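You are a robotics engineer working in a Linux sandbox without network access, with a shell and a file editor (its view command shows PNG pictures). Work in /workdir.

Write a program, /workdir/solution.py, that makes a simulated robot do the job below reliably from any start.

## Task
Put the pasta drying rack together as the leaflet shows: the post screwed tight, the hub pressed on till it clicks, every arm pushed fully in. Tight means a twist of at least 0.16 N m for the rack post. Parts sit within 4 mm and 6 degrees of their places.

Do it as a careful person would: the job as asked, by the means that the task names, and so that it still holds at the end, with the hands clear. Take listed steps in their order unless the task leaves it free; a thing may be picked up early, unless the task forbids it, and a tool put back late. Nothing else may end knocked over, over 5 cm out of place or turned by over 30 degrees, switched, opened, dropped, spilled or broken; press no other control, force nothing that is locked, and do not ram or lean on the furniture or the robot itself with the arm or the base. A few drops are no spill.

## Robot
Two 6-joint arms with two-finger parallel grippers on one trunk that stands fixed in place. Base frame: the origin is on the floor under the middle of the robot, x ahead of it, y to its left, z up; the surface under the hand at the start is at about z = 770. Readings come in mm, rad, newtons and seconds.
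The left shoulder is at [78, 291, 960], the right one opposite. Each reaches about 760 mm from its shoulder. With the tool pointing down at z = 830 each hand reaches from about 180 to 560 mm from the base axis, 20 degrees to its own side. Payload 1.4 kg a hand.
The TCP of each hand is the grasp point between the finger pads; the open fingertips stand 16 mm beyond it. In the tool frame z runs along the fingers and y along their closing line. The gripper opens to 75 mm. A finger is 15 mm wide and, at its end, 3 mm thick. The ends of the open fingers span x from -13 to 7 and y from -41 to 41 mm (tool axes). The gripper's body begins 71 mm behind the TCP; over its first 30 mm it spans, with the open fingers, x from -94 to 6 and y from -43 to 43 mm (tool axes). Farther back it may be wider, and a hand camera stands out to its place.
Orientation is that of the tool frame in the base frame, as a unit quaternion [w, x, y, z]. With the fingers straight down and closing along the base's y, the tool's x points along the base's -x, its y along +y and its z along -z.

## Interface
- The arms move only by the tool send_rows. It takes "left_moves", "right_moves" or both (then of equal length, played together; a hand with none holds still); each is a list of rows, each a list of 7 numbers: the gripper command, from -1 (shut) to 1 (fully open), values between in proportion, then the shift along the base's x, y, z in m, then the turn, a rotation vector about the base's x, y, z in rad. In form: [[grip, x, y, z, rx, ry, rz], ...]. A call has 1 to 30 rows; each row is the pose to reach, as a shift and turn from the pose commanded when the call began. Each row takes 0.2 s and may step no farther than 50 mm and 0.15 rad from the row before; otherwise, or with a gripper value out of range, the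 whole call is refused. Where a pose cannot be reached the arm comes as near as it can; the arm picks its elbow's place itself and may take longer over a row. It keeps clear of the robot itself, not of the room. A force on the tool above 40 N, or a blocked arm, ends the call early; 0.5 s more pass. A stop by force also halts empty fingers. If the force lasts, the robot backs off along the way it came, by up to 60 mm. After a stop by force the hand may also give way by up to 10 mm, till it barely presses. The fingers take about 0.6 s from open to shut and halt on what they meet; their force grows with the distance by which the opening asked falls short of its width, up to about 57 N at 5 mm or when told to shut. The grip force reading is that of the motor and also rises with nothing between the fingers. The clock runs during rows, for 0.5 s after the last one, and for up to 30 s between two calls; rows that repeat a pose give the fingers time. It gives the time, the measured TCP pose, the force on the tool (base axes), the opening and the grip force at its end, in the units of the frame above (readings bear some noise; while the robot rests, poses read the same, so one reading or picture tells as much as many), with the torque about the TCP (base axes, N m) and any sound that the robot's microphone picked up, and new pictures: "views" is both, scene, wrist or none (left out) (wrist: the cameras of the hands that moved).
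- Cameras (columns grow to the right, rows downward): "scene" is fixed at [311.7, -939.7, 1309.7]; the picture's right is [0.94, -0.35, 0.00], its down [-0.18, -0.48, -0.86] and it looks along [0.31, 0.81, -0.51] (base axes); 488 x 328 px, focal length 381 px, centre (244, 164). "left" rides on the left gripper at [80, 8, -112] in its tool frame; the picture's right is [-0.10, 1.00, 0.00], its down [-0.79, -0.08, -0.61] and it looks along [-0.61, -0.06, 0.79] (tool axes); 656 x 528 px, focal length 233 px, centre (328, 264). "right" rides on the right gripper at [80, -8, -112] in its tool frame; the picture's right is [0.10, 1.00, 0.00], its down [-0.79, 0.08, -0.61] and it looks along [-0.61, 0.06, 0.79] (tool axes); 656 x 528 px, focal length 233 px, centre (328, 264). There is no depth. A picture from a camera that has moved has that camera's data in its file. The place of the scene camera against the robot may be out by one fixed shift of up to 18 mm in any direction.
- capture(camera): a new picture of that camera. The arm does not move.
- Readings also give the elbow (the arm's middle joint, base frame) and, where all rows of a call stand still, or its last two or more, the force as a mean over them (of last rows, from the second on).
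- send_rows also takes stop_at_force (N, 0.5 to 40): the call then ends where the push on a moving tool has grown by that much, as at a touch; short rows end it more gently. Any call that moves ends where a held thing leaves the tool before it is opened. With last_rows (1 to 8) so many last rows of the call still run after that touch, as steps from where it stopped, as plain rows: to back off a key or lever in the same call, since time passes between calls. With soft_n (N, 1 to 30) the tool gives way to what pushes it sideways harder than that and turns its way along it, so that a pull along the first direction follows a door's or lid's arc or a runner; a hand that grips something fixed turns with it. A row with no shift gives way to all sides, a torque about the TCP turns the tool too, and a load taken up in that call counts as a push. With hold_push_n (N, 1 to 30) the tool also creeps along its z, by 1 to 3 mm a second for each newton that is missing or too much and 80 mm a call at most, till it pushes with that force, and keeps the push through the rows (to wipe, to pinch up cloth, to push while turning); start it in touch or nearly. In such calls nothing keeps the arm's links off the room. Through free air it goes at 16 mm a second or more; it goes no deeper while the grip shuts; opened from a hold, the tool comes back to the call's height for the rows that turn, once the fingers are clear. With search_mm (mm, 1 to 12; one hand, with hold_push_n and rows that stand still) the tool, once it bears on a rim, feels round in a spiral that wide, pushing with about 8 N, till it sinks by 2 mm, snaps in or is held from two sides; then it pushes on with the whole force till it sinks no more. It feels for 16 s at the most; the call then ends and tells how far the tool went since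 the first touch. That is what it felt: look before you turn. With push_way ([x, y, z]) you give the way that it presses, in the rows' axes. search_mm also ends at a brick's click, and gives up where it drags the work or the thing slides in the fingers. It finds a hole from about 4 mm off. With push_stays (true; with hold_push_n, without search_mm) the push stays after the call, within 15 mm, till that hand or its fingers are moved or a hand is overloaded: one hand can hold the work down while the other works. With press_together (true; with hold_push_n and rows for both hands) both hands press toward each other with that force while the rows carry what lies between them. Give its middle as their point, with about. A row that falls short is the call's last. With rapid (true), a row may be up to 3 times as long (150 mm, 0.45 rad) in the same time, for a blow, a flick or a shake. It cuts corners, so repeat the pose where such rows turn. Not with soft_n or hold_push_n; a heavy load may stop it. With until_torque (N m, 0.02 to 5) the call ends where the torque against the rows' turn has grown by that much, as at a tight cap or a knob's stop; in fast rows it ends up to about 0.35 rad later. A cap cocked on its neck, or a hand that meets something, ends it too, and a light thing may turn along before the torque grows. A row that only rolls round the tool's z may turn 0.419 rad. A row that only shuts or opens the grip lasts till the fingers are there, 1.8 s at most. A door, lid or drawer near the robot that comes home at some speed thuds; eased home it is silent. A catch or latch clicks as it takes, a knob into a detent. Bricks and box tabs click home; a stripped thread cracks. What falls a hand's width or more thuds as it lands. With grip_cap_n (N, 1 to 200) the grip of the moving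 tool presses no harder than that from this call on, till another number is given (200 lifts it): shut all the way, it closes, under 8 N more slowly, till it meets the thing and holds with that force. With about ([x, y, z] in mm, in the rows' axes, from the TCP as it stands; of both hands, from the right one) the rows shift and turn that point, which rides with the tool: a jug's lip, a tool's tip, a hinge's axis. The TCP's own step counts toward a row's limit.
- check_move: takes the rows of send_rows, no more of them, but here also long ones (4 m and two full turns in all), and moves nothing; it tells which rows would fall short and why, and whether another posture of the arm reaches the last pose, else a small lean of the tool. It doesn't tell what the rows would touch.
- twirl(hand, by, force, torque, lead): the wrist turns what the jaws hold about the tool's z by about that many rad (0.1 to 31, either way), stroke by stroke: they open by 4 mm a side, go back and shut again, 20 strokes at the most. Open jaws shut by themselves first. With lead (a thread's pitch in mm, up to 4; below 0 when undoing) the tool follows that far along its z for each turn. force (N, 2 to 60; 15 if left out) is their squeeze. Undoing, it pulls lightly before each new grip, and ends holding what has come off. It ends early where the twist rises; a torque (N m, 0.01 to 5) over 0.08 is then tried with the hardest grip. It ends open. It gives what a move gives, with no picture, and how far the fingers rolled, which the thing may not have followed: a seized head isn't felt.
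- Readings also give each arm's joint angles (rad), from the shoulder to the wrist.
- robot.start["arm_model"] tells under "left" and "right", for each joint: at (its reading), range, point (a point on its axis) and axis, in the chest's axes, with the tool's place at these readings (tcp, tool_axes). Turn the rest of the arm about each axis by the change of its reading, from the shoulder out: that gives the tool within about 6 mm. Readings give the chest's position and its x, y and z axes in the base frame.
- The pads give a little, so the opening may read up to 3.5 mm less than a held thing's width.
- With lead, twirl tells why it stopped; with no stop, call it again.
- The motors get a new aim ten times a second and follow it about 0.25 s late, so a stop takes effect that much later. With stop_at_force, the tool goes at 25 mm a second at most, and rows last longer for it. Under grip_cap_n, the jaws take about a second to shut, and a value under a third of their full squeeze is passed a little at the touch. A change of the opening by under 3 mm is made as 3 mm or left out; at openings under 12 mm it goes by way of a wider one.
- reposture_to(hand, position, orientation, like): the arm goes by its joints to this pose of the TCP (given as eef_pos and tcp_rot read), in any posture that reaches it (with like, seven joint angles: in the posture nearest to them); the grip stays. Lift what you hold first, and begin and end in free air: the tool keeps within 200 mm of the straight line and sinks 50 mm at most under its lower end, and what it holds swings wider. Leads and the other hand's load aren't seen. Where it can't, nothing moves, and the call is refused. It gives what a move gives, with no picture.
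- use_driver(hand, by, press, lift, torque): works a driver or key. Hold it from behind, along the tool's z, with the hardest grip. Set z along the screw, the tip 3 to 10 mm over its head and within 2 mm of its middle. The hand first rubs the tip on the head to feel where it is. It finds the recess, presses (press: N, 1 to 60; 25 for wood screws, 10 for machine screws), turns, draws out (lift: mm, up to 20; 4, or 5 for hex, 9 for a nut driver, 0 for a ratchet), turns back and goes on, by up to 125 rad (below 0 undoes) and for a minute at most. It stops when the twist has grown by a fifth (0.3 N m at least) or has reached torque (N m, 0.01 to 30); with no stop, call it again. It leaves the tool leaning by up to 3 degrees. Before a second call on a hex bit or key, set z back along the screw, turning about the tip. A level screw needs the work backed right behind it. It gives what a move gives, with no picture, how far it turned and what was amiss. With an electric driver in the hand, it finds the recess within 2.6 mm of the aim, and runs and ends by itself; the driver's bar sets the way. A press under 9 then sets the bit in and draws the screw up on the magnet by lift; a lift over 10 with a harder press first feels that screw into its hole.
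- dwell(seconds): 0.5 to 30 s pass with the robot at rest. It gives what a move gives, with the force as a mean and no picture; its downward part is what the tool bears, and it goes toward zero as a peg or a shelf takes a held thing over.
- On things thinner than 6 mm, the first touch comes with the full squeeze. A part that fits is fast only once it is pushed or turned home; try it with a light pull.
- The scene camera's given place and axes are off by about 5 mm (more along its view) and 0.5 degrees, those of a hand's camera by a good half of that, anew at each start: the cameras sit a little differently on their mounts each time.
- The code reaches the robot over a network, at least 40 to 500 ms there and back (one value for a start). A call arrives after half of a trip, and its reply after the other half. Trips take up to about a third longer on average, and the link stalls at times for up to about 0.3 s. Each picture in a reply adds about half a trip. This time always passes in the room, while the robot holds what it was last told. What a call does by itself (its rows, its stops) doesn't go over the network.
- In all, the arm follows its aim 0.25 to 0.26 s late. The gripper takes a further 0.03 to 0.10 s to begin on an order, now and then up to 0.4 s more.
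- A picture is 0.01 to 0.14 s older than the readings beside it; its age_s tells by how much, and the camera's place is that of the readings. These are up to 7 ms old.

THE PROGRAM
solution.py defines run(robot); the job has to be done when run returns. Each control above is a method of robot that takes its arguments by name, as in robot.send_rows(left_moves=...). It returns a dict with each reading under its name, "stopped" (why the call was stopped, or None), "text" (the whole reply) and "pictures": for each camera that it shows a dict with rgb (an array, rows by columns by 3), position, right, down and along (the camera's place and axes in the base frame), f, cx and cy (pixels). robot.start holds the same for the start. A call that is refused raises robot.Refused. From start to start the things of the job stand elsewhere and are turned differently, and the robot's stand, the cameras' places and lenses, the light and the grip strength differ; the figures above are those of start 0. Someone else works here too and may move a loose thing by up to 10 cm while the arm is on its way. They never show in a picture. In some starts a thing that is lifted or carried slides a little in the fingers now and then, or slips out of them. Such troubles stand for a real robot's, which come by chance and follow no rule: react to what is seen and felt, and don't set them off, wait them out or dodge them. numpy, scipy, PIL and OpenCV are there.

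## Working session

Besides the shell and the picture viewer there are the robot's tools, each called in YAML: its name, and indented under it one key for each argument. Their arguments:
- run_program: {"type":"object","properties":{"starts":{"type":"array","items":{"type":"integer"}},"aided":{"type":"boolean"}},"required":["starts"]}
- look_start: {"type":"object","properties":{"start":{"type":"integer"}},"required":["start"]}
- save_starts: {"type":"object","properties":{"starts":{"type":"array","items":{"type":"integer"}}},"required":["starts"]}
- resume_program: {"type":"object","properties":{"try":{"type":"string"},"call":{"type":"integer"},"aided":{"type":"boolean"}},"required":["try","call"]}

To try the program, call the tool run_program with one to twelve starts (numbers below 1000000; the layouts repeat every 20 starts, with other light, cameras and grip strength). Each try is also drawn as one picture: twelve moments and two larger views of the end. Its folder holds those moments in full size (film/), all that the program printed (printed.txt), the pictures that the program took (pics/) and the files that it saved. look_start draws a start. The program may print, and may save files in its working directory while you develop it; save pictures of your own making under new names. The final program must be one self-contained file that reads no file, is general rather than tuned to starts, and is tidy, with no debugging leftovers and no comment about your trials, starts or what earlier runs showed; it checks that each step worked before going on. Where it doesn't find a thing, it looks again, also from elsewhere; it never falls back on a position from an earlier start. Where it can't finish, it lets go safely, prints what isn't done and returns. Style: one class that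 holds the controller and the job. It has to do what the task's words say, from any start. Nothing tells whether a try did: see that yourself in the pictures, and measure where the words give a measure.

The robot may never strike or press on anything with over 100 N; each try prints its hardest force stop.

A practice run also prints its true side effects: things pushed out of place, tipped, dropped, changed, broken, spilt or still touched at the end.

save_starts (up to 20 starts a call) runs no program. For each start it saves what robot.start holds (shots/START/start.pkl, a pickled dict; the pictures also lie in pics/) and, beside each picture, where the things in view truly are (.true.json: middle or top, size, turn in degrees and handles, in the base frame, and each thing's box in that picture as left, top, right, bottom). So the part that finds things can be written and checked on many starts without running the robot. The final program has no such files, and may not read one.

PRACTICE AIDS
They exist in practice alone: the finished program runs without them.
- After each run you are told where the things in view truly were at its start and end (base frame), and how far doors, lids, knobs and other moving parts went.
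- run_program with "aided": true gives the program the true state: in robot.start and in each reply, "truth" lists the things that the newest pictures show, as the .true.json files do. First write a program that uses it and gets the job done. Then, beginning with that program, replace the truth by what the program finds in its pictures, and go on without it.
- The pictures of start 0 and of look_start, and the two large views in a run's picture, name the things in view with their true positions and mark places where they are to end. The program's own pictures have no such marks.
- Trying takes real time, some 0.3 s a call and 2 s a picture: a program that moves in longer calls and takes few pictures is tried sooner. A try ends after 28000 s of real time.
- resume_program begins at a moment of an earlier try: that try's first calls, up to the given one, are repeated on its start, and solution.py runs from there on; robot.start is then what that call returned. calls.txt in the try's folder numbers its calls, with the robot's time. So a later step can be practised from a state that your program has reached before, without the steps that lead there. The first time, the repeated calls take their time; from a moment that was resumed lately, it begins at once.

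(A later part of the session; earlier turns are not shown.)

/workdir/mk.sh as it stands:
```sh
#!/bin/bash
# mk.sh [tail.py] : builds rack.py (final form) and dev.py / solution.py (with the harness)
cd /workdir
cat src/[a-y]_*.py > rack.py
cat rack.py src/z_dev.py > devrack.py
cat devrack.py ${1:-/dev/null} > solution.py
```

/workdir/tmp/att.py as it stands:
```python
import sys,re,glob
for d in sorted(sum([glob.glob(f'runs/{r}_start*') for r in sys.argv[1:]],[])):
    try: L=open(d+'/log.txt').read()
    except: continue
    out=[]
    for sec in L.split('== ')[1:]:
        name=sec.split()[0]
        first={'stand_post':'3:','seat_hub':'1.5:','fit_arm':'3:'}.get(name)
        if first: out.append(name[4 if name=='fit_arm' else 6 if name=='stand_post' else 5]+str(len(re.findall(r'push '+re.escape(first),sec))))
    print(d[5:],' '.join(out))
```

run_program:
  starts: [60,61,62,64,68,70,71,72,74,76,79,86]

```text
start 60: the program ran to its end; ended at 1222 s after 638 calls; force stops 0; side effects: none; picture: runs/045_start60/film.png
truly, at the start (base frame, mm): rack arm middle [520.0, 109.0, 793.0], turned -90.0 degrees; rack arm middle [520.0, -391.0, 793.0], turned -90.0 degrees; rack arm middle [520.0, 154.0, 793.0], turned -90.0 degrees; rack arm middle [520.0, -436.0, 793.0], turned -90.0 degrees; rack arm middle [520.0, 199.0, 793.0], turned -90.0 degrees; rack arm middle [520.0, -481.0, 793.0], turned -90.0 degrees; rack arm middle [520.0, 244.0, 793.0], turned -90.0 degrees; rack arm middle [520.0, -526.0, 793.0], turned -90.0 degrees; rack post middle [553.0, -327.0, 801.0], turned -90.0 degrees; rack hub middle [510.0, 32.0, 806.0], turned -90.0 degrees; tea towel middle [514.0, 450.0, 771.0], its own corners [[719.0, 292.0, 771.0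], [721.0, 593.0, 771.0], [318.0, 602.0, 771.0], [316.0, 300.0, 771.0]], 100% lying open
truly, at the end (base frame, mm): rack arm middle [472.0, -157.0, 1010.0], turned -4.0 degrees; rack arm middle [543.0, -135.0, 1010.0], turned 41.0 degrees; rack arm middle [576.0, -69.0, 1010.0], turned 87.0 degrees; rack arm middle [554.0, 1.0, 1010.0], turned 131.0 degrees; rack arm middle [488.0, 35.0, 1010.0], turned 177.0 degrees; rack arm middle [419.0, 12.0, 1010.0], turned -138.0 degrees; rack arm middle [385.0, -54.0, 1010.0], turned -93.0 degrees; rack arm middle [407.0, -124.0, 1010.0], turned -48.0 degrees; rack post middle [481.0, -61.0, 907.0], turned -115.0 degrees; rack hub middle [481.0, -61.0, 1027.0], turned 129.0 degrees; tea towel middle [514.0, 450.0, 771.0], its own corners [[719.0, 292.0, 771.0], [721.0, 593.0, 771.0], [318.0, 602.0, 771.0], [316.0, 300.0, 771.0]], 100% lying open; green work board middle [570.0, -139.0, 783.0], turned -90.0 degrees; pasta rack foot middle [481.0, -61.0, 796.0], turned -138.0 degrees
truly, parts that move: pepper mill top turns from 0 (shut) to 360 (open) degrees: -0 at the start, -0 to -0 on the way, -0 at the end
Setback: an arm is not straight and fully in.
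The rack is put together.

start 61: the program ran to its end; ended at 1317 s after 592 calls; force stops 0; side effects: none; picture: runs/045_start61/film.png
truly, at the start (base frame, mm): rack arm middle [520.0, 109.0, 793.0], turned -90.0 degrees; rack arm middle [520.0, -391.0, 793.0], turned -90.0 degrees; rack arm middle [520.0, 154.0, 793.0], turned -90.0 degrees; rack arm middle [520.0, -436.0, 793.0], turned -90.0 degrees; rack arm middle [520.0, 199.0, 793.0], turned -90.0 degrees; rack arm middle [520.0, -481.0, 793.0], turned -90.0 degrees; rack arm middle [520.0, 244.0, 793.0], turned -90.0 degrees; rack arm middle [520.0, -526.0, 793.0], turned -90.0 degrees; rack post middle [553.0, -327.0, 801.0], turned -90.0 degrees; rack hub middle [510.0, 32.0, 806.0], turned -90.0 degrees; tea towel middle [514.0, 450.0, 771.0], its own corners [[719.0, 292.0, 771.0], [722.0, 593.0, 771.0], [319.0, 602.0, 771.0], [316.0, 300.0, 771.0]], 100% lying open
truly, at the end (base frame, mm): rack arm middle [473.0, -157.0, 1010.0], turned -3.0 degrees; rack arm middle [543.0, -133.0, 1010.0], turned 42.0 degrees; rack arm middle [576.0, -68.0, 1010.0], turned 87.0 degrees; rack arm middle [552.0, 2.0, 1010.0], turned 132.0 degrees; rack arm middle [487.0, 35.0, 1010.0], turned 177.0 degrees; rack arm middle [417.0, 11.0, 1010.0], turned -138.0 degrees; rack arm middle [384.0, -54.0, 1010.0], turned -93.0 degrees; rack arm middle [407.0, -124.0, 1010.0], turned -48.0 degrees; rack post middle [480.0, -61.0, 907.0], turned -104.0 degrees; rack hub middle [480.0, -61.0, 1027.0], turned 130.0 degrees; tea towel middle [514.0, 450.0, 771.0], its own corners [[719.0, 292.0, 771.0], [722.0, 593.0, 771.0], [319.0, 602.0, 771.0], [316.0, 300.0, 771.0]], 100% lying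 open; green work board middle [570.0, -140.0, 783.0], turned -90.0 degrees; pasta rack foot middle [480.0, -61.0, 796.0], turned -128.0 degrees
!  [38] t=116.2 send_rows stopped in row 2 (right hand): the arm was blocked ['stopped in row 2 (right hand): the arm was blocked; the commanded pose is now the measur
The rack is put together.

start 62: the program ran to its end; ended at 1157 s after 561 calls; force stops 0; side effects: none; picture: runs/045_start62/film.png
truly, at the start (base frame, mm): rack arm middle [520.0, 109.0, 793.0], turned -90.0 degrees; rack arm middle [520.0, -391.0, 793.0], turned -90.0 degrees; rack arm middle [520.0, 154.0, 793.0], turned -90.0 degrees; rack arm middle [520.0, -436.0, 793.0], turned -90.0 degrees; rack arm middle [520.0, 199.0, 793.0], turned -90.0 degrees; rack arm middle [520.0, -481.0, 793.0], turned -90.0 degrees; rack arm middle [520.0, 244.0, 793.0], turned -90.0 degrees; rack arm middle [520.0, -526.0, 793.0], turned -90.0 degrees; rack post middle [553.0, -327.0, 801.0], turned -90.0 degrees; rack hub middle [510.0, 32.0, 806.0], turned -90.0 degrees; tea towel middle [514.0, 450.0, 771.0], its own corners [[719.0, 292.0, 771.0], [722.0, 593.0, 771.0], [319.0, 602.0, 771.0], [316.0, 300.0, 771.0]], 100% lying open
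truly, at the end (base frame, mm): rack arm middle [464.0, -152.0, 1010.0], turned -8.0 degrees; rack arm middle [536.0, -135.0, 1010.0], turned 37.0 degrees; rack arm middle [574.0, -72.0, 1010.0], turned 82.0 degrees; rack arm middle [557.0, -1.0, 1010.0], turned 127.0 degrees; rack arm middle [495.0, 38.0, 1010.0], turned 172.0 degrees; rack arm middle [423.0, 20.0, 1010.0], turned -143.0 degrees; rack arm middle [385.0, -41.0, 1010.0], turned -99.0 degrees; rack arm middle [402.0, -114.0, 1010.0], turned -53.0 degrees; rack post middle [479.0, -57.0, 907.0], turned -130.0 degrees; rack hub middle [479.0, -57.0, 1027.0], turned 126.0 degrees; tea towel middle [514.0, 450.0, 771.0], its own corners [[719.0, 292.0, 771.0], [722.0, 593.0, 771.0], [319.0, 602.0, 771.0], [316.0, 300.0, 771.0]], 100% lying open; green work board middle [570.0, -140.0, 783.0], turned -90.0 degrees; pasta rack foot middle [479.0, -57.0, 796.0], turned -153.0 degrees
The rack is put together.

start 64: the program ran to its end; ended at 1176 s after 561 calls; force stops 0; side effects: none; picture: runs/045_start64/film.png
truly, at the start (base frame, mm): rack arm middle [520.0, 109.0, 793.0], turned -90.0 degrees; rack arm middle [520.0, -391.0, 793.0], turned -90.0 degrees; rack arm middle [520.0, 154.0, 793.0], turned -90.0 degrees; rack arm middle [520.0, -436.0, 793.0], turned -90.0 degrees; rack arm middle [520.0, 199.0, 793.0], turned -90.0 degrees; rack arm middle [520.0, -481.0, 793.0], turned -90.0 degrees; rack arm middle [520.0, 244.0, 793.0], turned -90.0 degrees; rack arm middle [520.0, -526.0, 793.0], turned -90.0 degrees; rack post middle [553.0, -327.0, 801.0], turned -90.0 degrees; rack hub middle [510.0, 32.0, 806.0], turned -90.0 degrees; tea towel middle [514.0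, 450.0, 771.0], its own corners [[719.0, 292.0, 771.0], [721.0, 593.0, 771.0], [318.0, 602.0, 771.0], [316.0, 300.0, 771.0]], 100% lying open
truly, at the end (base frame, mm): rack arm middle [472.0, -149.0, 1010.0], turned -2.0 degrees; rack arm middle [542.0, -125.0, 1010.0], turned 42.0 degrees; rack arm middle [574.0, -60.0, 1010.0], turned 87.0 degrees; rack arm middle [550.0, 10.0, 1010.0], turned 133.0 degrees; rack arm middle [484.0, 43.0, 1010.0], turned 178.0 degrees; rack arm middle [414.0, 18.0, 1010.0], turned -137.0 degrees; rack arm middle [382.0, -48.0, 1010.0], turned -92.0 degrees; rack arm middle [405.0, -115.0, 1010.0], turned -49.0 degrees; rack post middle [478.0, -53.0, 907.0], turned -115.0 degrees; rack hub middle [478.0, -53.0, 1027.0], turned 130.0 degrees; tea towel middle [514.0, 450.0, 771.0], its own corners [[719.0, 292.0, 771.0], [721.0, 593.0, 771.0], [318.0, 602.0, 771.0], [316.0, 300.0, 771.0]], 100% lying open; green work board middle [570.0, -139.0, 783.0], turned -90.0 degrees; pasta rack foot middle [478.0, -53.0, 796.0], turned -138.0 degrees
truly, parts that move: tomato ketchup bottle flip lid turns from 0 (shut) to 150 (open) degrees: -0 at the start, -0 to -0 on the way, -0 at the end
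The rack is put together.

start 68: the program ran to its end; ended at 1196 s after 601 calls; force stops 0; side effects: none; picture: runs/045_start68/film.png
truly, at the start (base frame, mm): rack arm middle [520.0, 109.0, 793.0], turned -90.0 degrees; rack arm middle [520.0, -391.0, 793.0], turned -90.0 degrees; rack arm middle [520.0, 154.0, 793.0], turned -90.0 degrees; rack arm middle [520.0, -436.0, 793.0], turned -90.0 degrees; rack arm middle [520.0, 199.0, 793.0], turned -90.0 degrees; rack arm middle [520.0, -481.0, 793.0], turned -90.0 degrees; rack arm middle [520.0, 244.0, 793.0], turned -90.0 degrees; rack arm middle [520.0, -526.0, 793.0], turned -90.0 degrees; rack post middle [553.0, -327.0, 801.0], turned -90.0 degrees; rack hub middle [510.0, 32.0, 806.0], turned -90.0 degrees; tea towel middle [514.0, 450.0, 771.0], its own corners [[719.0, 292.0, 771.0], [722.0, 593.0, 771.0], [319.0, 602.0, 771.0], [316.0, 300.0, 771.0]], 100% lying open
truly, at the end (base frame, mm): rack arm middle [485.0, -154.0, 1010.0], turned 2.0 degrees; rack arm middle [552.0, -124.0, 1010.0], turned 47.0 degrees; rack arm middle [579.0, -57.0, 1010.0], turned 91.0 degrees; rack arm middle [550.0, 11.0, 1010.0], turned 136.0 degrees; rack arm middle [481.0, 39.0, 1010.0], turned -178.0 degrees; rack arm middle [414.0, 10.0, 1010.0], turned -134.0 degrees; rack arm middle [387.0, -59.0, 1010.0], turned -89.0 degrees; rack arm middle [416.0, -126.0, 1010.0], turned -44.0 degrees; rack post middle [483.0, -58.0, 907.0], turned -157.0 degrees; rack hub middle [483.0, -58.0, 1027.0], turned -180.0 degrees; tea towel middle [514.0, 450.0, 771.0], its own corners [[719.0, 292.0, 771.0], [722.0, 593.0, 771.0], [319.0, 602.0, 771.0], [316.0, 300.0, 771.0]], 100% lying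 open; green work board middle [570.0, -140.0, 783.0], turned -90.0 degrees; pasta rack foot middle [483.0, -58.0, 796.0], turned 180.0 degrees
The rack is put together.

start 70: the program ran to its end; ended at 1258 s after 603 calls; force stops 0; side effects: none; picture: runs/045_start70/film.png
truly, at the start (base frame, mm): rack arm middle [520.0, 109.0, 793.0], turned -90.0 degrees; rack arm middle [520.0, -391.0, 793.0], turned -90.0 degrees; rack arm middle [520.0, 154.0, 793.0], turned -90.0 degrees; rack arm middle [520.0, -436.0, 793.0], turned -90.0 degrees; rack arm middle [520.0, 199.0, 793.0], turned -90.0 degrees; rack arm middle [520.0, -481.0, 793.0], turned -90.0 degrees; rack arm middle [520.0, 244.0, 793.0], turned -90.0 degrees; rack arm middle [520.0, -526.0, 793.0], turned -90.0 degrees; rack post middle [553.0, -327.0, 801.0], turned -90.0 degrees; rack hub middle [510.0, 32.0, 806.0], turned -90.0 degrees; tea towel middle [514.0, 450.0, 771.0], its own corners [[719.0, 292.0, 771.0], [721.0, 593.0, 771.0], [318.0, 602.0, 771.0], [316.0, 300.0, 771.0]], 100% lying open
truly, at the end (base frame, mm): rack arm middle [480.0, -158.0, 1010.0], turned 0.0 degrees; rack arm middle [548.0, -130.0, 1010.0], turned 45.0 degrees; rack arm middle [576.0, -62.0, 1010.0], turned 91.0 degrees; rack arm middle [548.0, 6.0, 1010.0], turned 136.0 degrees; rack arm middle [482.0, 34.0, 1010.0], turned 180.0 degrees; rack arm middle [413.0, 6.0, 1010.0], turned -135.0 degrees; rack arm middle [384.0, -61.0, 1010.0], turned -90.0 degrees; rack arm middle [412.0, -129.0, 1010.0], turned -44.0 degrees; rack post middle [480.0, -62.0, 907.0], turned 125.0 degrees; rack hub middle [480.0, -62.0, 1027.0], turned 135.0 degrees; tea towel middle [514.0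, 450.0, 771.0], its own corners [[719.0, 292.0, 771.0], [721.0, 593.0, 771.0], [318.0, 602.0, 771.0], [316.0, 300.0, 771.0]], 100% lying open; green work board middle [570.0, -139.0, 783.0], turned -90.0 degrees; pasta rack foot middle [480.0, -62.0, 796.0], turned 101.0 degrees
!  [38] t=113.1 send_rows stopped in row 2 (right hand): the arm was blocked ['stopped in row 2 (right hand): the arm was blocked; the commanded pose is now the measur
The rack is put together.

start 71: the program ran to its end; ended at 1328 s after 587 calls; force stops 0; side effects: none; picture: runs/045_start71/film.png
truly, at the start (base frame, mm): rack arm middle [520.0, 109.0, 793.0], turned -90.0 degrees; rack arm middle [520.0, -391.0, 793.0], turned -90.0 degrees; rack arm middle [520.0, 154.0, 793.0], turned -90.0 degrees; rack arm middle [520.0, -436.0, 793.0], turned -90.0 degrees; rack arm middle [520.0, 199.0, 793.0], turned -90.0 degrees; rack arm middle [520.0, -481.0, 793.0], turned -90.0 degrees; rack arm middle [520.0, 244.0, 793.0], turned -90.0 degrees; rack arm middle [520.0, -526.0, 793.0], turned -90.0 degrees; rack post middle [553.0, -327.0, 801.0], turned -90.0 degrees; rack hub middle [510.0, 32.0, 806.0], turned -90.0 degrees; tea towel middle [514.0, 450.0, 771.0], its own corners [[719.0, 292.0, 771.0], [721.0, 593.0, 771.0], [318.0, 602.0, 771.0], [316.0, 300.0, 771.0]], 100% lying open
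truly, at the end (base frame, mm): rack arm middle [481.0, -151.0, 1010.0], turned -1.0 degrees; rack arm middle [549.0, -127.0, 1010.0], turned 43.0 degrees; rack arm middle [581.0, -61.0, 1010.0], turned 88.0 degrees; rack arm middle [557.0, 9.0, 1010.0], turned 133.0 degrees; rack arm middle [490.0, 42.0, 1010.0], turned 179.0 degrees; rack arm middle [421.0, 17.0, 1010.0], turned -137.0 degrees; rack arm middle [390.0, -49.0, 1010.0], turned -92.0 degrees; rack arm middle [413.0, -119.0, 1010.0], turned -47.0 degrees; rack post middle [485.0, -55.0, 907.0], turned 127.0 degrees; rack hub middle [485.0, -55.0, 1027.0], turned 131.0 degrees; tea towel middle [514.0, 450.0, 771.0], its own corners [[719.0, 292.0, 771.0], [721.0, 593.0, 771.0], [318.0, 602.0, 771.0], [316.0, 300.0, 771.0]], 100% lying open; green work board middle [569.0, -139.0, 783.0], turned -90.0 degrees; pasta rack foot middle [485.0, -55.0, 796.0], turned 104.0 degrees
truly, parts that move: pepper mill top turns from 0 (shut) to 360 (open) degrees: 0 at the start, 0 to 0 on the way, 0 at the end
The rack is put together.

start 72: the program ran to its end; ended at 1383 s after 579 calls; force stops 0; side effects: none; picture: runs/045_start72/film.png
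truly, at the start (base frame, mm): rack arm middle [520.0, 109.0, 793.0], turned -90.0 degrees; rack arm middle [520.0, -391.0, 793.0], turned -90.0 degrees; rack arm middle [520.0, 154.0, 793.0], turned -90.0 degrees; rack arm middle [520.0, -436.0, 793.0], turned -90.0 degrees; rack arm middle [520.0, 199.0, 793.0], turned -90.0 degrees; rack arm middle [520.0, -481.0, 793.0], turned -90.0 degrees; rack arm middle [520.0, 244.0, 793.0], turned -90.0 degrees; rack arm middle [520.0, -526.0, 793.0], turned -90.0 degrees; rack post middle [553.0, -327.0, 801.0], turned -90.0 degrees; rack hub middle [510.0, 32.0, 806.0], turned -90.0 degrees; tea towel middle [514.0, 450.0, 771.0], its own corners [[719.0, 292.0, 771.0], [721.0, 593.0, 771.0], [318.0, 602.0, 771.0], [316.0, 300.0, 771.0]], 100% lying open
truly, at the end (base frame, mm): rack arm middle [480.0, -150.0, 1010.0], turned 2.0 degrees; rack arm middle [547.0, -120.0, 1010.0], turned 47.0 degrees; rack arm middle [573.0, -52.0, 1010.0], turned 93.0 degrees; rack arm middle [542.0, 16.0, 1010.0], turned 138.0 degrees; rack arm middle [475.0, 41.0, 1010.0], turned -178.0 degrees; rack arm middle [406.0, 11.0, 1010.0], turned -132.0 degrees; rack arm middle [381.0, -58.0, 1010.0], turned -87.0 degrees; rack arm middle [412.0, -125.0, 1010.0], turned -42.0 degrees; rack post middle [477.0, -55.0, 907.0], turned -145.0 degrees; rack hub middle [477.0, -55.0, 1027.0], turned 136.0 degrees; tea towel middle [514.0, 450.0, 771.0], its own corners [[719.0, 292.0, 771.0], [721.0, 593.0, 771.0], [318.0, 602.0, 771.0], [316.0, 300.0, 771.0]], 100% lying open; green work board middle [570.0, -139.0, 783.0], turned -90.0 degrees; pasta rack foot middle [477.0, -55.0, 796.0], turned -168.0 degrees
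truly, parts that move: tomato ketchup bottle flip lid turns from 0 (shut) to 150 (open) degrees: -0 at the start, -0 to -0 on the way, -0 at the end
The rack is put together.

start 74: the program ran to its end; ended at 1410 s after 620 calls; force stops 0; side effects: none; picture: runs/045_start74/film.png
truly, at the start (base frame, mm): rack arm middle [520.0, 109.0, 793.0], turned -90.0 degrees; rack arm middle [520.0, -391.0, 793.0], turned -90.0 degrees; rack arm middle [520.0, 154.0, 793.0], turned -90.0 degrees; rack arm middle [520.0, -436.0, 793.0], turned -90.0 degrees; rack arm middle [520.0, 199.0, 793.0], turned -90.0 degrees; rack arm middle [520.0, -481.0, 793.0], turned -90.0 degrees; rack arm middle [520.0, 244.0, 793.0], turned -90.0 degrees; rack arm middle [520.0, -526.0, 793.0], turned -90.0 degrees; rack post middle [553.0, -327.0, 801.0], turned -90.0 degrees; rack hub middle [510.0, 32.0, 806.0], turned -90.0 degrees; tea towel middle [514.0, 450.0, 771.0], its own corners [[719.0, 292.0, 771.0], [721.0, 593.0, 771.0], [318.0, 602.0, 771.0], [316.0, 300.0, 771.0]], 100% lying open
truly, at the end (base frame, mm): rack arm middle [462.0, -153.0, 1010.0], turned -9.0 degrees; rack arm middle [534.0, -137.0, 1010.0], turned 36.0 degrees; rack arm middle [573.0, -76.0, 1010.0], turned 81.0 degrees; rack arm middle [557.0, -3.0, 1010.0], turned 127.0 degrees; rack arm middle [495.0, 36.0, 1010.0], turned 171.0 degrees; rack arm middle [424.0, 20.0, 1010.0], turned -144.0 degrees; rack arm middle [384.0, -42.0, 1010.0], turned -99.0 degrees; rack arm middle [400.0, -114.0, 1010.0], turned -54.0 degrees; rack post middle [479.0, -59.0, 907.0], turned 131.0 degrees; rack hub middle [479.0, -59.0, 1027.0], turned 79.0 degrees; tea towel middle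 [514.0, 450.0, 771.0], its own corners [[719.0, 292.0, 771.0], [721.0, 593.0, 771.0], [318.0, 602.0, 771.0], [316.0, 300.0, 771.0]], 100% lying open; green work board middle [569.0, -139.0, 783.0], turned -90.0 degrees; pasta rack foot middle [479.0, -59.0, 796.0], turned 108.0 degrees
truly, parts that move: pepper mill top turns from 0 (shut) to 360 (open) degrees: -0 at the start, -0 to -0 on the way, -0 at the end
!  [155] t=431.8 send_rows stopped in row 6 (right hand): the held thing left ['stopped in row 6 (right hand): the held thing left the tool; the commanded pose is now t
Setback: stopped in row 6 (right hand): the held thing left the tool; the commanded pose is now the measured one.
!  [177] t=489.9 send_rows stopped in row 7 (right hand): the held thing left ['stopped in row 7 (right hand): the held thing left the tool; the commanded pose is now t
Setback: stopped in row 7 (right hand): the held thing left the tool; the commanded pose is now the measured one.
The rack is put together.

start 76: the program ran to its end; ended at 1154 s after 563 calls; force stops 0; side effects: none; picture: runs/045_start76/film.png
truly, at the start (base frame, mm): rack arm middle [520.0, 109.0, 793.0], turned -90.0 degrees; rack arm middle [520.0, -391.0, 793.0], turned -90.0 degrees; rack arm middle [520.0, 154.0, 793.0], turned -90.0 degrees; rack arm middle [520.0, -436.0, 793.0], turned -90.0 degrees; rack arm middle [520.0, 199.0, 793.0], turned -90.0 degrees; rack arm middle [520.0, -481.0, 793.0], turned -90.0 degrees; rack arm middle [520.0, 244.0, 793.0], turned -90.0 degrees; rack arm middle [520.0, -526.0, 793.0], turned -90.0 degrees; rack post middle [553.0, -327.0, 801.0], turned -90.0 degrees; rack hub middle [510.0, 32.0, 806.0], turned -90.0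 degrees; tea towel middle [514.0, 450.0, 771.0], its own corners [[719.0, 292.0, 771.0], [721.0, 593.0, 771.0], [318.0, 602.0, 771.0], [316.0, 300.0, 771.0]], 100% lying open
truly, at the end (base frame, mm): rack arm middle [472.0, -155.0, 1010.0], turned 0.0 degrees; rack arm middle [541.0, -128.0, 1010.0], turned 45.0 degrees; rack arm middle [571.0, -60.0, 1010.0], turned 90.0 degrees; rack arm middle [543.0, 8.0, 1010.0], turned 136.0 degrees; rack arm middle [476.0, 37.0, 1010.0], turned -180.0 degrees; rack arm middle [407.0, 9.0, 1010.0], turned -135.0 degrees; rack arm middle [378.0, -58.0, 1010.0], turned -90.0 degrees; rack arm middle [406.0, -126.0, 1010.0], turned -44.0 degrees; rack post middle [474.0, -59.0, 907.0], turned -106.0 degrees; rack hub middle [474.0, -59.0, 1027.0], turned 133.0 degrees; tea towel middle [514.0, 450.0, 771.0], its own corners [[719.0, 292.0, 771.0], [721.0, 593.0, 771.0], [318.0, 602.0, 771.0], [316.0, 300.0, 771.0]], 100% lying open; green work board middle [570.0, -139.0, 783.0], turned -90.0 degrees; pasta rack foot middle [474.0, -59.0, 796.0], turned -129.0 degrees
truly, parts that move: tomato ketchup bottle flip lid turns from 0 (shut) to 150 (open) degrees: -0 at the start, -0 to -0 on the way, -0 at the end
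The rack is put together.

start 79: the program ran to its end; ended at 1162 s after 594 calls; force stops 0; side effects: none; picture: runs/045_start79/film.png
truly, at the start (base frame, mm): rack arm middle [520.0, 109.0, 793.0], turned -90.0 degrees; rack arm middle [520.0, -391.0, 793.0], turned -90.0 degrees; rack arm middle [520.0, 154.0, 793.0], turned -90.0 degrees; rack arm middle [520.0, -436.0, 793.0], turned -90.0 degrees; rack arm middle [520.0, 199.0, 793.0], turned -90.0 degrees; rack arm middle [520.0, -481.0, 793.0], turned -90.0 degrees; rack arm middle [520.0, 244.0, 793.0], turned -90.0 degrees; rack arm middle [520.0, -526.0, 793.0], turned -90.0 degrees; rack post middle [553.0, -327.0, 801.0], turned -90.0 degrees; rack hub middle [510.0, 32.0, 806.0], turned -90.0 degrees; tea towel middle [514.0, 450.0, 771.0], its own corners [[719.0, 292.0, 771.0], [721.0, 593.0, 771.0], [318.0, 602.0, 771.0], [316.0, 300.0, 771.0]], 100% lying open
truly, at the end (base frame, mm): rack arm middle [475.0, -151.0, 1010.0], turned -1.0 degrees; rack arm middle [544.0, -125.0, 1010.0], turned 44.0 degrees; rack arm middle [574.0, -59.0, 1010.0], turned 89.0 degrees; rack arm middle [549.0, 10.0, 1010.0], turned 134.0 degrees; rack arm middle [482.0, 41.0, 1010.0], turned 179.0 degrees; rack arm middle [413.0, 16.0, 1010.0], turned -136.0 degrees; rack arm middle [382.0, -51.0, 1010.0], turned -91.0 degrees; rack arm middle [408.0, -120.0, 1010.0], turned -46.0 degrees; rack post middle [479.0, -55.0, 907.0], turned -29.0 degrees; rack hub middle [479.0, -55.0, 1027.0], turned 131.0 degrees; tea towel middle [514.0, 450.0, 771.0], its own corners [[719.0, 292.0, 771.0], [721.0, 593.0, 771.0], [318.0, 602.0, 771.0], [316.0, 300.0, 771.0]], 100% lying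 open; green work board middle [569.0, -139.0, 783.0], turned -90.0 degrees; pasta rack foot middle [479.0, -55.0, 796.0], turned -53.0 degrees
!  [36] t=107.0 send_rows stopped in row 2 (right hand): the arm was blocked ['stopped in row 2 (right hand): the arm was blocked; the commanded pose is now the measur
The rack is put together.

start 86: the program ran to its end; ended at 1154 s after 570 calls; force stops 0; side effects: none; picture: runs/045_start86/film.png
truly, at the start (base frame, mm): rack arm middle [520.0, 109.0, 793.0], turned -90.0 degrees; rack arm middle [520.0, -391.0, 793.0], turned -90.0 degrees; rack arm middle [520.0, 154.0, 793.0], turned -90.0 degrees; rack arm middle [520.0, -436.0, 793.0], turned -90.0 degrees; rack arm middle [520.0, 199.0, 793.0], turned -90.0 degrees; rack arm middle [520.0, -481.0, 793.0], turned -90.0 degrees; rack arm middle [520.0, 244.0, 793.0], turned -90.0 degrees; rack arm middle [520.0, -526.0, 793.0], turned -90.0 degrees; rack post middle [553.0, -327.0, 801.0], turned -90.0 degrees; rack hub middle [510.0, 32.0, 806.0], turned -90.0 degrees; tea towel middle [514.0, 450.0, 771.0], its own corners [[719.0, 292.0, 771.0], [722.0, 593.0, 771.0], [319.0, 602.0, 771.0], [316.0, 300.0, 771.0]], 100% lying open
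truly, at the end (base frame, mm): rack arm middle [478.0, -156.0, 1010.0], turned 2.0 degrees; rack arm middle [546.0, -127.0, 1010.0], turned 47.0 degrees; rack arm middle [573.0, -59.0, 1010.0], turned 92.0 degrees; rack arm middle [544.0, 9.0, 1010.0], turned 137.0 degrees; rack arm middle [476.0, 36.0, 1010.0], turned -179.0 degrees; rack arm middle [408.0, 6.0, 1010.0], turned -133.0 degrees; rack arm middle [381.0, -62.0, 1010.0], turned -88.0 degrees; rack arm middle [410.0, -129.0, 1010.0], turned -43.0 degrees; rack post middle [477.0, -60.0, 907.0], turned -117.0 degrees; rack hub middle [477.0, -60.0, 1027.0], turned 135.0 degrees; tea towel middle [514.0, 450.0, 771.0], its own corners [[719.0, 292.0, 771.0], [722.0, 593.0, 771.0], [319.0, 602.0, 771.0], [316.0, 300.0, 771.0]], 100% lying open; green work board middle [570.0, -140.0, 783.0], turned -90.0 degrees; pasta rack foot middle [477.0, -60.0, 796.0], turned -140.0 degrees
The rack is put together.
```

```bash
cd /workdir; python3 tmp/att.py 045; grep -ho "heard: [a-z ,]*" runs/04[35]_start*/log.txt | sort | uniq -c; sed -n '/== seat_hub/,/== place_rack/p' runs/045_start74/log.txt | cut -c1-190; grep -B7 "Setback" runs/045_start60/log.txt | cut -c1-190; ls runs/045_start60 | grep -v snap
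```

```text
045_start60 p1 h1 a1 a1 a1 a1 a3 a2 a1 a1
045_start61 p2 h1 a1 a1 a1 a1 a1 a1 a1 a1
045_start62 p1 h1 a1 a1 a1 a1 a1 a1 a1 a1
045_start64 p1 h1 a1 a1 a1 a1 a1 a1 a1 a1
045_start68 p1 h1 a1 a1 a1 a3 a1 a1 a1 a1
045_start70 p2 h1 a1 a1 a1 a1 a1 a1 a1 a1
045_start71 p1 h1 a1 a2 a1 a2 a1 a1 a1 a1
045_start72 p1 h1 a1 a1 a1 a1 a1 a1 a1 a1
045_start74 p1 h0 h0 h1 a2 a1 a1 a1 a1 a1 a1 a1
045_start76 p1 h1 a1 a1 a1 a1 a1 a1 a1 a1
045_start79 p1 h1 a1 a1 a2 a2 a1 a1 a1 a1
045_start86 p1 h1 a2 a1 a1 a1 a1 a1 a1 a1
     24 heard: snap
== seat_hub call 145 t 408.8 rack [494.93 -152.61 780.03]
  [148] look r x1  hub:0.11 e12/140 [-1.6 -0.3 0 0 0 -0.1] slack [0.3] 
  [149] land r [-0.2 1 0.8]
  [150] look r x1  hub:0.03 e5/137 [-0.3 0.5 0 0 0 0] slack [0.3] 
  [151] land r [-0.8 0.2 0.3]
  [154] look r x1  hub:0.79 e115/126 [-0.4 0.5 -0.3 0.1 0.1 0.1] slack [0.0] 
!  [155] t=431.8 send_rows stopped in row 6 (right hand): the held thing left ['stopped in row 6 (right hand): the held thing left the tool; the commanded pose is now t
    ['seat_hub:1531', 'enter:1348', 'travel:857', 'follow:813', 'play:779'] call 156
Setback: stopped in row 6 (right hand): the held thing left the tool; the commanded pose is now the measured one.
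  [162] look r x1  foot:0.96 e85/85 [-0.9 -0.9 0 0 0 0] slack [0.1] 
  [163] look r x29  hub:0.31 e32/90 [0 0 0 0 0 0] AT [0 0 -9.9] tilt [0 0] slack [0.1] LOST
  [166] stock f:496,-153,790 p:496,-153,904 h:500,36,800 a:521,199,793 a:521,154,793 a:521,244,793 a:521,109,793 a:521,-391,794 a:521,-436,794 a:522,-483,789 a:523,-532,785
== seat_hub call 167 t 466.4 rack [495.85 -153.45 780.03]
  [170] look r x1  hub:0.02 e3/151 [0.3 1 0 0 0 -0.1] slack [0.6] 
  [171] land r [-0.5 1.8 1.1]
  [172] look r x1  hub:0.10 e25/151 [0.4 0.6 0 0 0 0] slack [0.5] 
  [173] land r [0 -0.7 0.8]
  [176] look r x1  hub:0.74 e118/141 [-0.2 -0.1 0.1 0.2 -0.3 0.2] slack [0.0] 
!  [177] t=489.9 send_rows stopped in row 7 (right hand): the held thing left ['stopped in row 7 (right hand): the held thing left the tool; the commanded pose is now t
    ['seat_hub:1531', 'enter:1348', 'travel:857', 'follow:813', 'play:779'] call 178
Setback: stopped in row 7 (right hand): the held thing left the tool; the commanded pose is now the measured one.
  [183] look r x1  foot:0.93 e81/85 [-0.3 -0.1 0 0 0 0] slack [0.1] 
  [184] look r x29  hub:0.37 e38/96 [0 0 0 0 0 0] AT [0 0 -9.9] tilt [0 0] slack [0.1] LOST
  [187] stock f:496,-154,790 p:496,-154,904 h:482,25,800 a:521,199,793 a:521,154,793 a:521,244,793 a:521,109,793 a:521,-391,794 a:521,-436,794 a:522,-483,789 a:523,-532,785
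== seat_hub call 188 t 524.3 rack [495.92 -153.71 780.03]
  [190] look r x1  hub:0.14 e3/140 [-1.3 1.2 0 0 0 -0.1] slack [0.3] 
  [191] land r [-0.8 -0.4 -0.3]
  [192] look r x1  hub:0.12 e26/136 [-0.3 0.7 0 0 0 -0.1] slack [0.3] 
  [193] land r [0.8 0.6 0.7]
  [196] look r x1  hub:0.81 e116/127 [0.1 0.3 -0.2 0.9 0 0] slack [0.0] 
  [199] look lr x1  hub:0.53 e137/216 [0.1 0.2 -0.2 0 0 0] AT [1.8 -1 24.5] tilt [0.2 -0.6] foot:0.33 e48/115 [-1.9 -0.2 0 0 0 0] slack [0.2, 0.1] 
  [200] land r [1.3 0.6 -2.8]
  [201] land r [-1 0.5 0.6]
  [202] look lr x1  hub:0.60 e164/214 [0 0 0 0.1 0.1 0.1] AT [-0.5 0.6 5.1] tilt [-0.5 0] foot:0.09 e33/119 [0.1 -0.1 0 0 0 0] slack [0.2, 0.2] 
  [203] land r [0.5 0.3 1.1]
  [205] push 1.5:3.3 3:7.8
  [216] t=581.6 send_rows None ['heard: snap']
  [216] push 6:12.6 8:12.8 10:13.0 12:12.8 14:12.7 16:12.8 18:13.0 20:12.9 22:14.5 24:14.8 26:16.0
  [220] look lr x1  hub:0.38 e73/216 [0 0 1.2 0 0 0.1] AT [0 0 -14] tilt [0 0] foot:0.43 e35/127 [0.4 -0.6 0 0 0 0] slack [0.2, 0.1] 
== place_rack call 220 t 588.4 rack [496.82 -155.07 780.03]
  [526] land r [-0.9 -0.6 0.5]
  [531] push 3:1.1 6:1.1 8.5:1.1 10:1.1 12:12.4
  [541] push 10:14.2 10:15.0 10:15.7 11:16.5 11:16.9 12:17.4 12:18.2 13:18.8 13:19.4 13:20.0
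  [543] look lr x1  arm 6:0.28 e11/19 [1.2 0 0.6 -0.2 -5 0] AT [0.6 -0.3 -20] tilt [-3.8 0.4] foot:0.37 e87/90 [0 -0.6 0 0 0 0.1] slack [0.9, 0.4] 
  [547] look lr x1  arm 6:0.01 e2/18 [0 0.1 0.1 -0.1 0 0] AT [-0.4 -0.1 -19.7] tilt [2.5 0.1] foot:0.25 e33/87 [0.3 -0.4 0 0 0 0.2] slack [1.0, 0.6] 
  [548] home? arm 6 depth 19.7 skew 0.1 pushes 0 [0.96, 0.69, 0.57]
    ['fit_arm:1617', 'push_arm:1632', 'examine:1665'] call 548
Setback: an arm is not straight and fully in.
calls.txt
film
film.png
log.txt
pics
printed.txt
solution.py
```

```bash
cd /workdir && ./mk.sh && cp rack.py solution.py && wc -l solution.py && grep -n "open(\|truth\|pickle\|imwrite\|\.save(" solution.py; sed -n 1,200p solution.py
```

```text
1773 solution.py
"""Puts the pasta drying rack together: the post, the hub, then the arms as two crosses.

Lengths are in mm and angles in rad. A pose is a 4 x 4 matrix, a step is a shift followed by a rotation vector.
"""
from itertools import combinations, islice, product
from types import SimpleNamespace as Record

import cv2
import numpy as np
from scipy.optimize import lsq_linear
from scipy.sparse.csgraph import shortest_path
from scipy.spatial import ConvexHull
from scipy.spatial.distance import cdist
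from scipy.spatial.transform import Rotation

X, Y, Z = np.eye(3)
ZERO = np.zeros(3)
DEG = np.pi / 180


# ---------------------------------------------------------------- geometry

def length(vector):
    return float(np.linalg.norm(vector))


def unit(vectors):
    return vectors / np.linalg.norm(vectors, axis=-1, keepdims=True)


def turn(vector):
    return cv2.Rodrigues(np.asarray(vector, float))[0]


def turn_of(matrix):
    return Rotation.from_matrix(matrix).as_rotvec()


def frame(place=ZERO, axes=np.eye(3)):
    pose = np.eye(4)
    pose[:3, :3], pose[:3, 3] = axes, place
    return pose


def inverse(pose):
    return frame(-pose[:3, :3].T @ pose[:3, 3], pose[:3, :3].T)


def carry(pose, points):
    return np.asarray(points, float) @ pose[:3, :3].T + pose[:3, 3]


def shifted(pose, shift):
    return frame(pose[:3, 3] + shift, pose[:3, :3])


def nudged(pose, step):
    """The pose shifted by step[:3] and turned by step[3:] about its own origin, in the outer axes."""
    return frame(pose[:3, 3] + step[:3], turn(step[3:]) @ pose[:3, :3])


def varied(pose, step, pivot):
    """The pose shifted by step[:3] and turned by step[3:] about the pivot, in its own axes."""
    axes = turn(step[3:])
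    return pose @ frame(pivot + step[:3] - axes @ pivot, axes)


def step_between(start, end):
    return np.r_[end[:3, 3] - start[:3, 3], turn_of(end[:3, :3] @ start[:3, :3].T)]


def doubt(x=0.0, y=0.0, z=0.0, about_x=0.0, about_y=0.0, about_z=0.0):
    """How far a pose may be out along and about its own axes, given in mm and degrees."""
    return np.array([x, y, z, about_x * DEG, about_y * DEG, about_z * DEG])


def heading(angle):
    return np.array([np.cos(angle), np.sin(angle), 0.0])


def bearing(vector):
    return np.arctan2(vector[1], vector[0])


def level_distance(a, b):
    return length(a[:2] - b[:2])


def wrap(angle, period=2 * np.pi):
    return (angle + period / 2) % period - period / 2


def rod_frame(place, yaw):
    """A frame with its z level along the yaw and its x downward."""
    return frame(place, np.column_stack([-Z, np.cross(Z, heading(yaw)), heading(yaw)]))


def tool_frame(place, yaw, pitch):
    """The tool heading along the yaw and pitched below the level, with its camera underneath."""
    return frame(place, turn(Z * yaw) @ turn(Y * (pitch + np.pi / 2)))


def yaw_of(tool):
    return bearing(np.cross(tool[:3, 1], Z))


def pose_from(position, quaternion):
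    return frame(position, Rotation.from_quat(np.roll(quaternion, -1)).as_matrix())


def turn_onto(start, end):
    """The least turn that takes one direction to another."""
    axis = np.cross(start, end)
    return turn(axis * np.arctan2(length(axis), start @ end) / max(length(axis), 1e-9))


def axes_from(*axes):
    return Rotation.from_matrix(np.column_stack(axes)).as_matrix()


# ---------------------------------------------------------------- shapes

def ring(radius, height, count=16, phase=0.0):
    angle = phase + 2 * np.pi * np.arange(count) / count
    return np.column_stack([radius * np.cos(angle), radius * np.sin(angle), np.full(count, float(height))])


def box(x, y, z):
    return np.array([[a, b, c] for a in x for b in y for c in z], float)


def solid(points):
    """The points' convex hull: its faces as rows (normal, offset), and a ball around it."""
    middle = points.mean(axis=0)
    return Record(faces=np.unique(ConvexHull(points).equations.round(6), axis=0), middle=middle,
                  radius=np.linalg.norm(points - middle, axis=1).max() + 2)


def line_edge(start, end, spacing=3.0):
    """Rows (point, step to the next point) along a straight edge."""
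    count = max(2, int(length(end - start) / spacing))
    share = (np.arange(count)[:, None] + 0.5) / count
    return np.hstack([start + share * (end - start), np.tile((end - start) / count, (count, 1))])


def round_edge(radius, height, pose=np.eye(4), spacing=3.0):
    count = max(16, int(2 * np.pi * radius / spacing))
    points = ring(radius, height, count)
    return np.hstack([carry(pose, points), np.cross(Z * 2 * np.pi / count, points) @ pose[:3, :3].T])


def turned_shape(*pieces):
    """A shape turned about its z axis. Each convex piece is a list of (radius, z) from its bottom up."""
    rims = []
    for piece in pieces:
        slopes = np.vstack([[1, 0], np.diff(piece, axis=0), [-1, 0]])
        rims += [Record(radius=radius, z=z, slopes=slopes[k:k + 2], edge=round_edge(radius, z, spacing=min(3.0, radius / 3)))
                 for k, (radius, z) in enumerate(piece)]
    return Record(rims=rims, edges=[], solids=[solid(np.vstack([ring(r, z, 32) for r, z in piece])) for piece in pieces])


def hub_shape(knob, flat, bottom, top, hole):
    shape = turned_shape(knob)
    low, high = (ring(flat / np.cos(np.pi / 8), z, 8, np.pi / 8) for z in (bottom, top))
    shape.solids.append(solid(np.vstack([low, high])))
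    for k in range(8):
        shape.edges += [line_edge(low[k - 1], low[k]), line_edge(high[k - 1], high[k]), line_edge(low[k], high[k]),
                        round_edge(hole, flat, rod_frame(Z * (bottom + top) / 2, k * np.pi / 4), 2.0)]
    return shape


def finger_outline(*lines):
    return Record(rims=[], solids=[], edges=[line_edge(np.multiply(a, [1, side, 1]), np.multiply(b, [1, side, 1]), 1.5)
                                             for line in lines for a, b in zip(line, line[1:]) for side in (-1, 1)])


def gripper_shape(gap):
    """The fingers and the body of a gripper, in the tool frame."""
    tip = [[7, 0, 16], [-9, 0, 14], [7, 2, 16], [-9, 2, 14]]
    knee = [[8, 0, -16], [-28, 0, -16], [8, 6, -16], [-28, 4, -16]]
    root = [[10, 0, -55], [-56, 0, -55], [10, 20, -55], [-56, 10, -55], [8, 0, -72], [8, 23, -72], [-94, 0, -72], [-94, 23, -72]]
    fingers = [(np.array(points, float) + Y * gap / 2) * [1, side, 1] for points in (tip + knee, knee + root) for side in (-1, 1)]
    barrel = np.vstack([ring(33, z, 12) for z in (-90, -200)]) - X * 44
    return Record(solids=[solid(points) for points in fingers + [box((-94, 8), (-45, 45), (-60, -100)), barrel]])


def fingertips(gap):
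    return box((-9, 7), (-gap / 2 - 2, gap / 2 + 2), [16])


def edges_seen_from(shape, eye):
    """The shape's fixed edges, and its outline as seen from the eye."""
    edges = list(shape.edges)
    away = np.hypot(eye[0], eye[1])
    for rim in shape.rims:
        outward = rim.edge[:, :2] @ eye[:2] / rim.radius - rim.radius
        below, above = (outward * dz - (eye[2] - rim.z) * dr > 0 for dr, dz in rim.slopes)
        edges.append(rim.edge[below != above])
        widening, rise = rim.slopes[1]
        if widening == 0 and away > rim.radius * 1.05:
```

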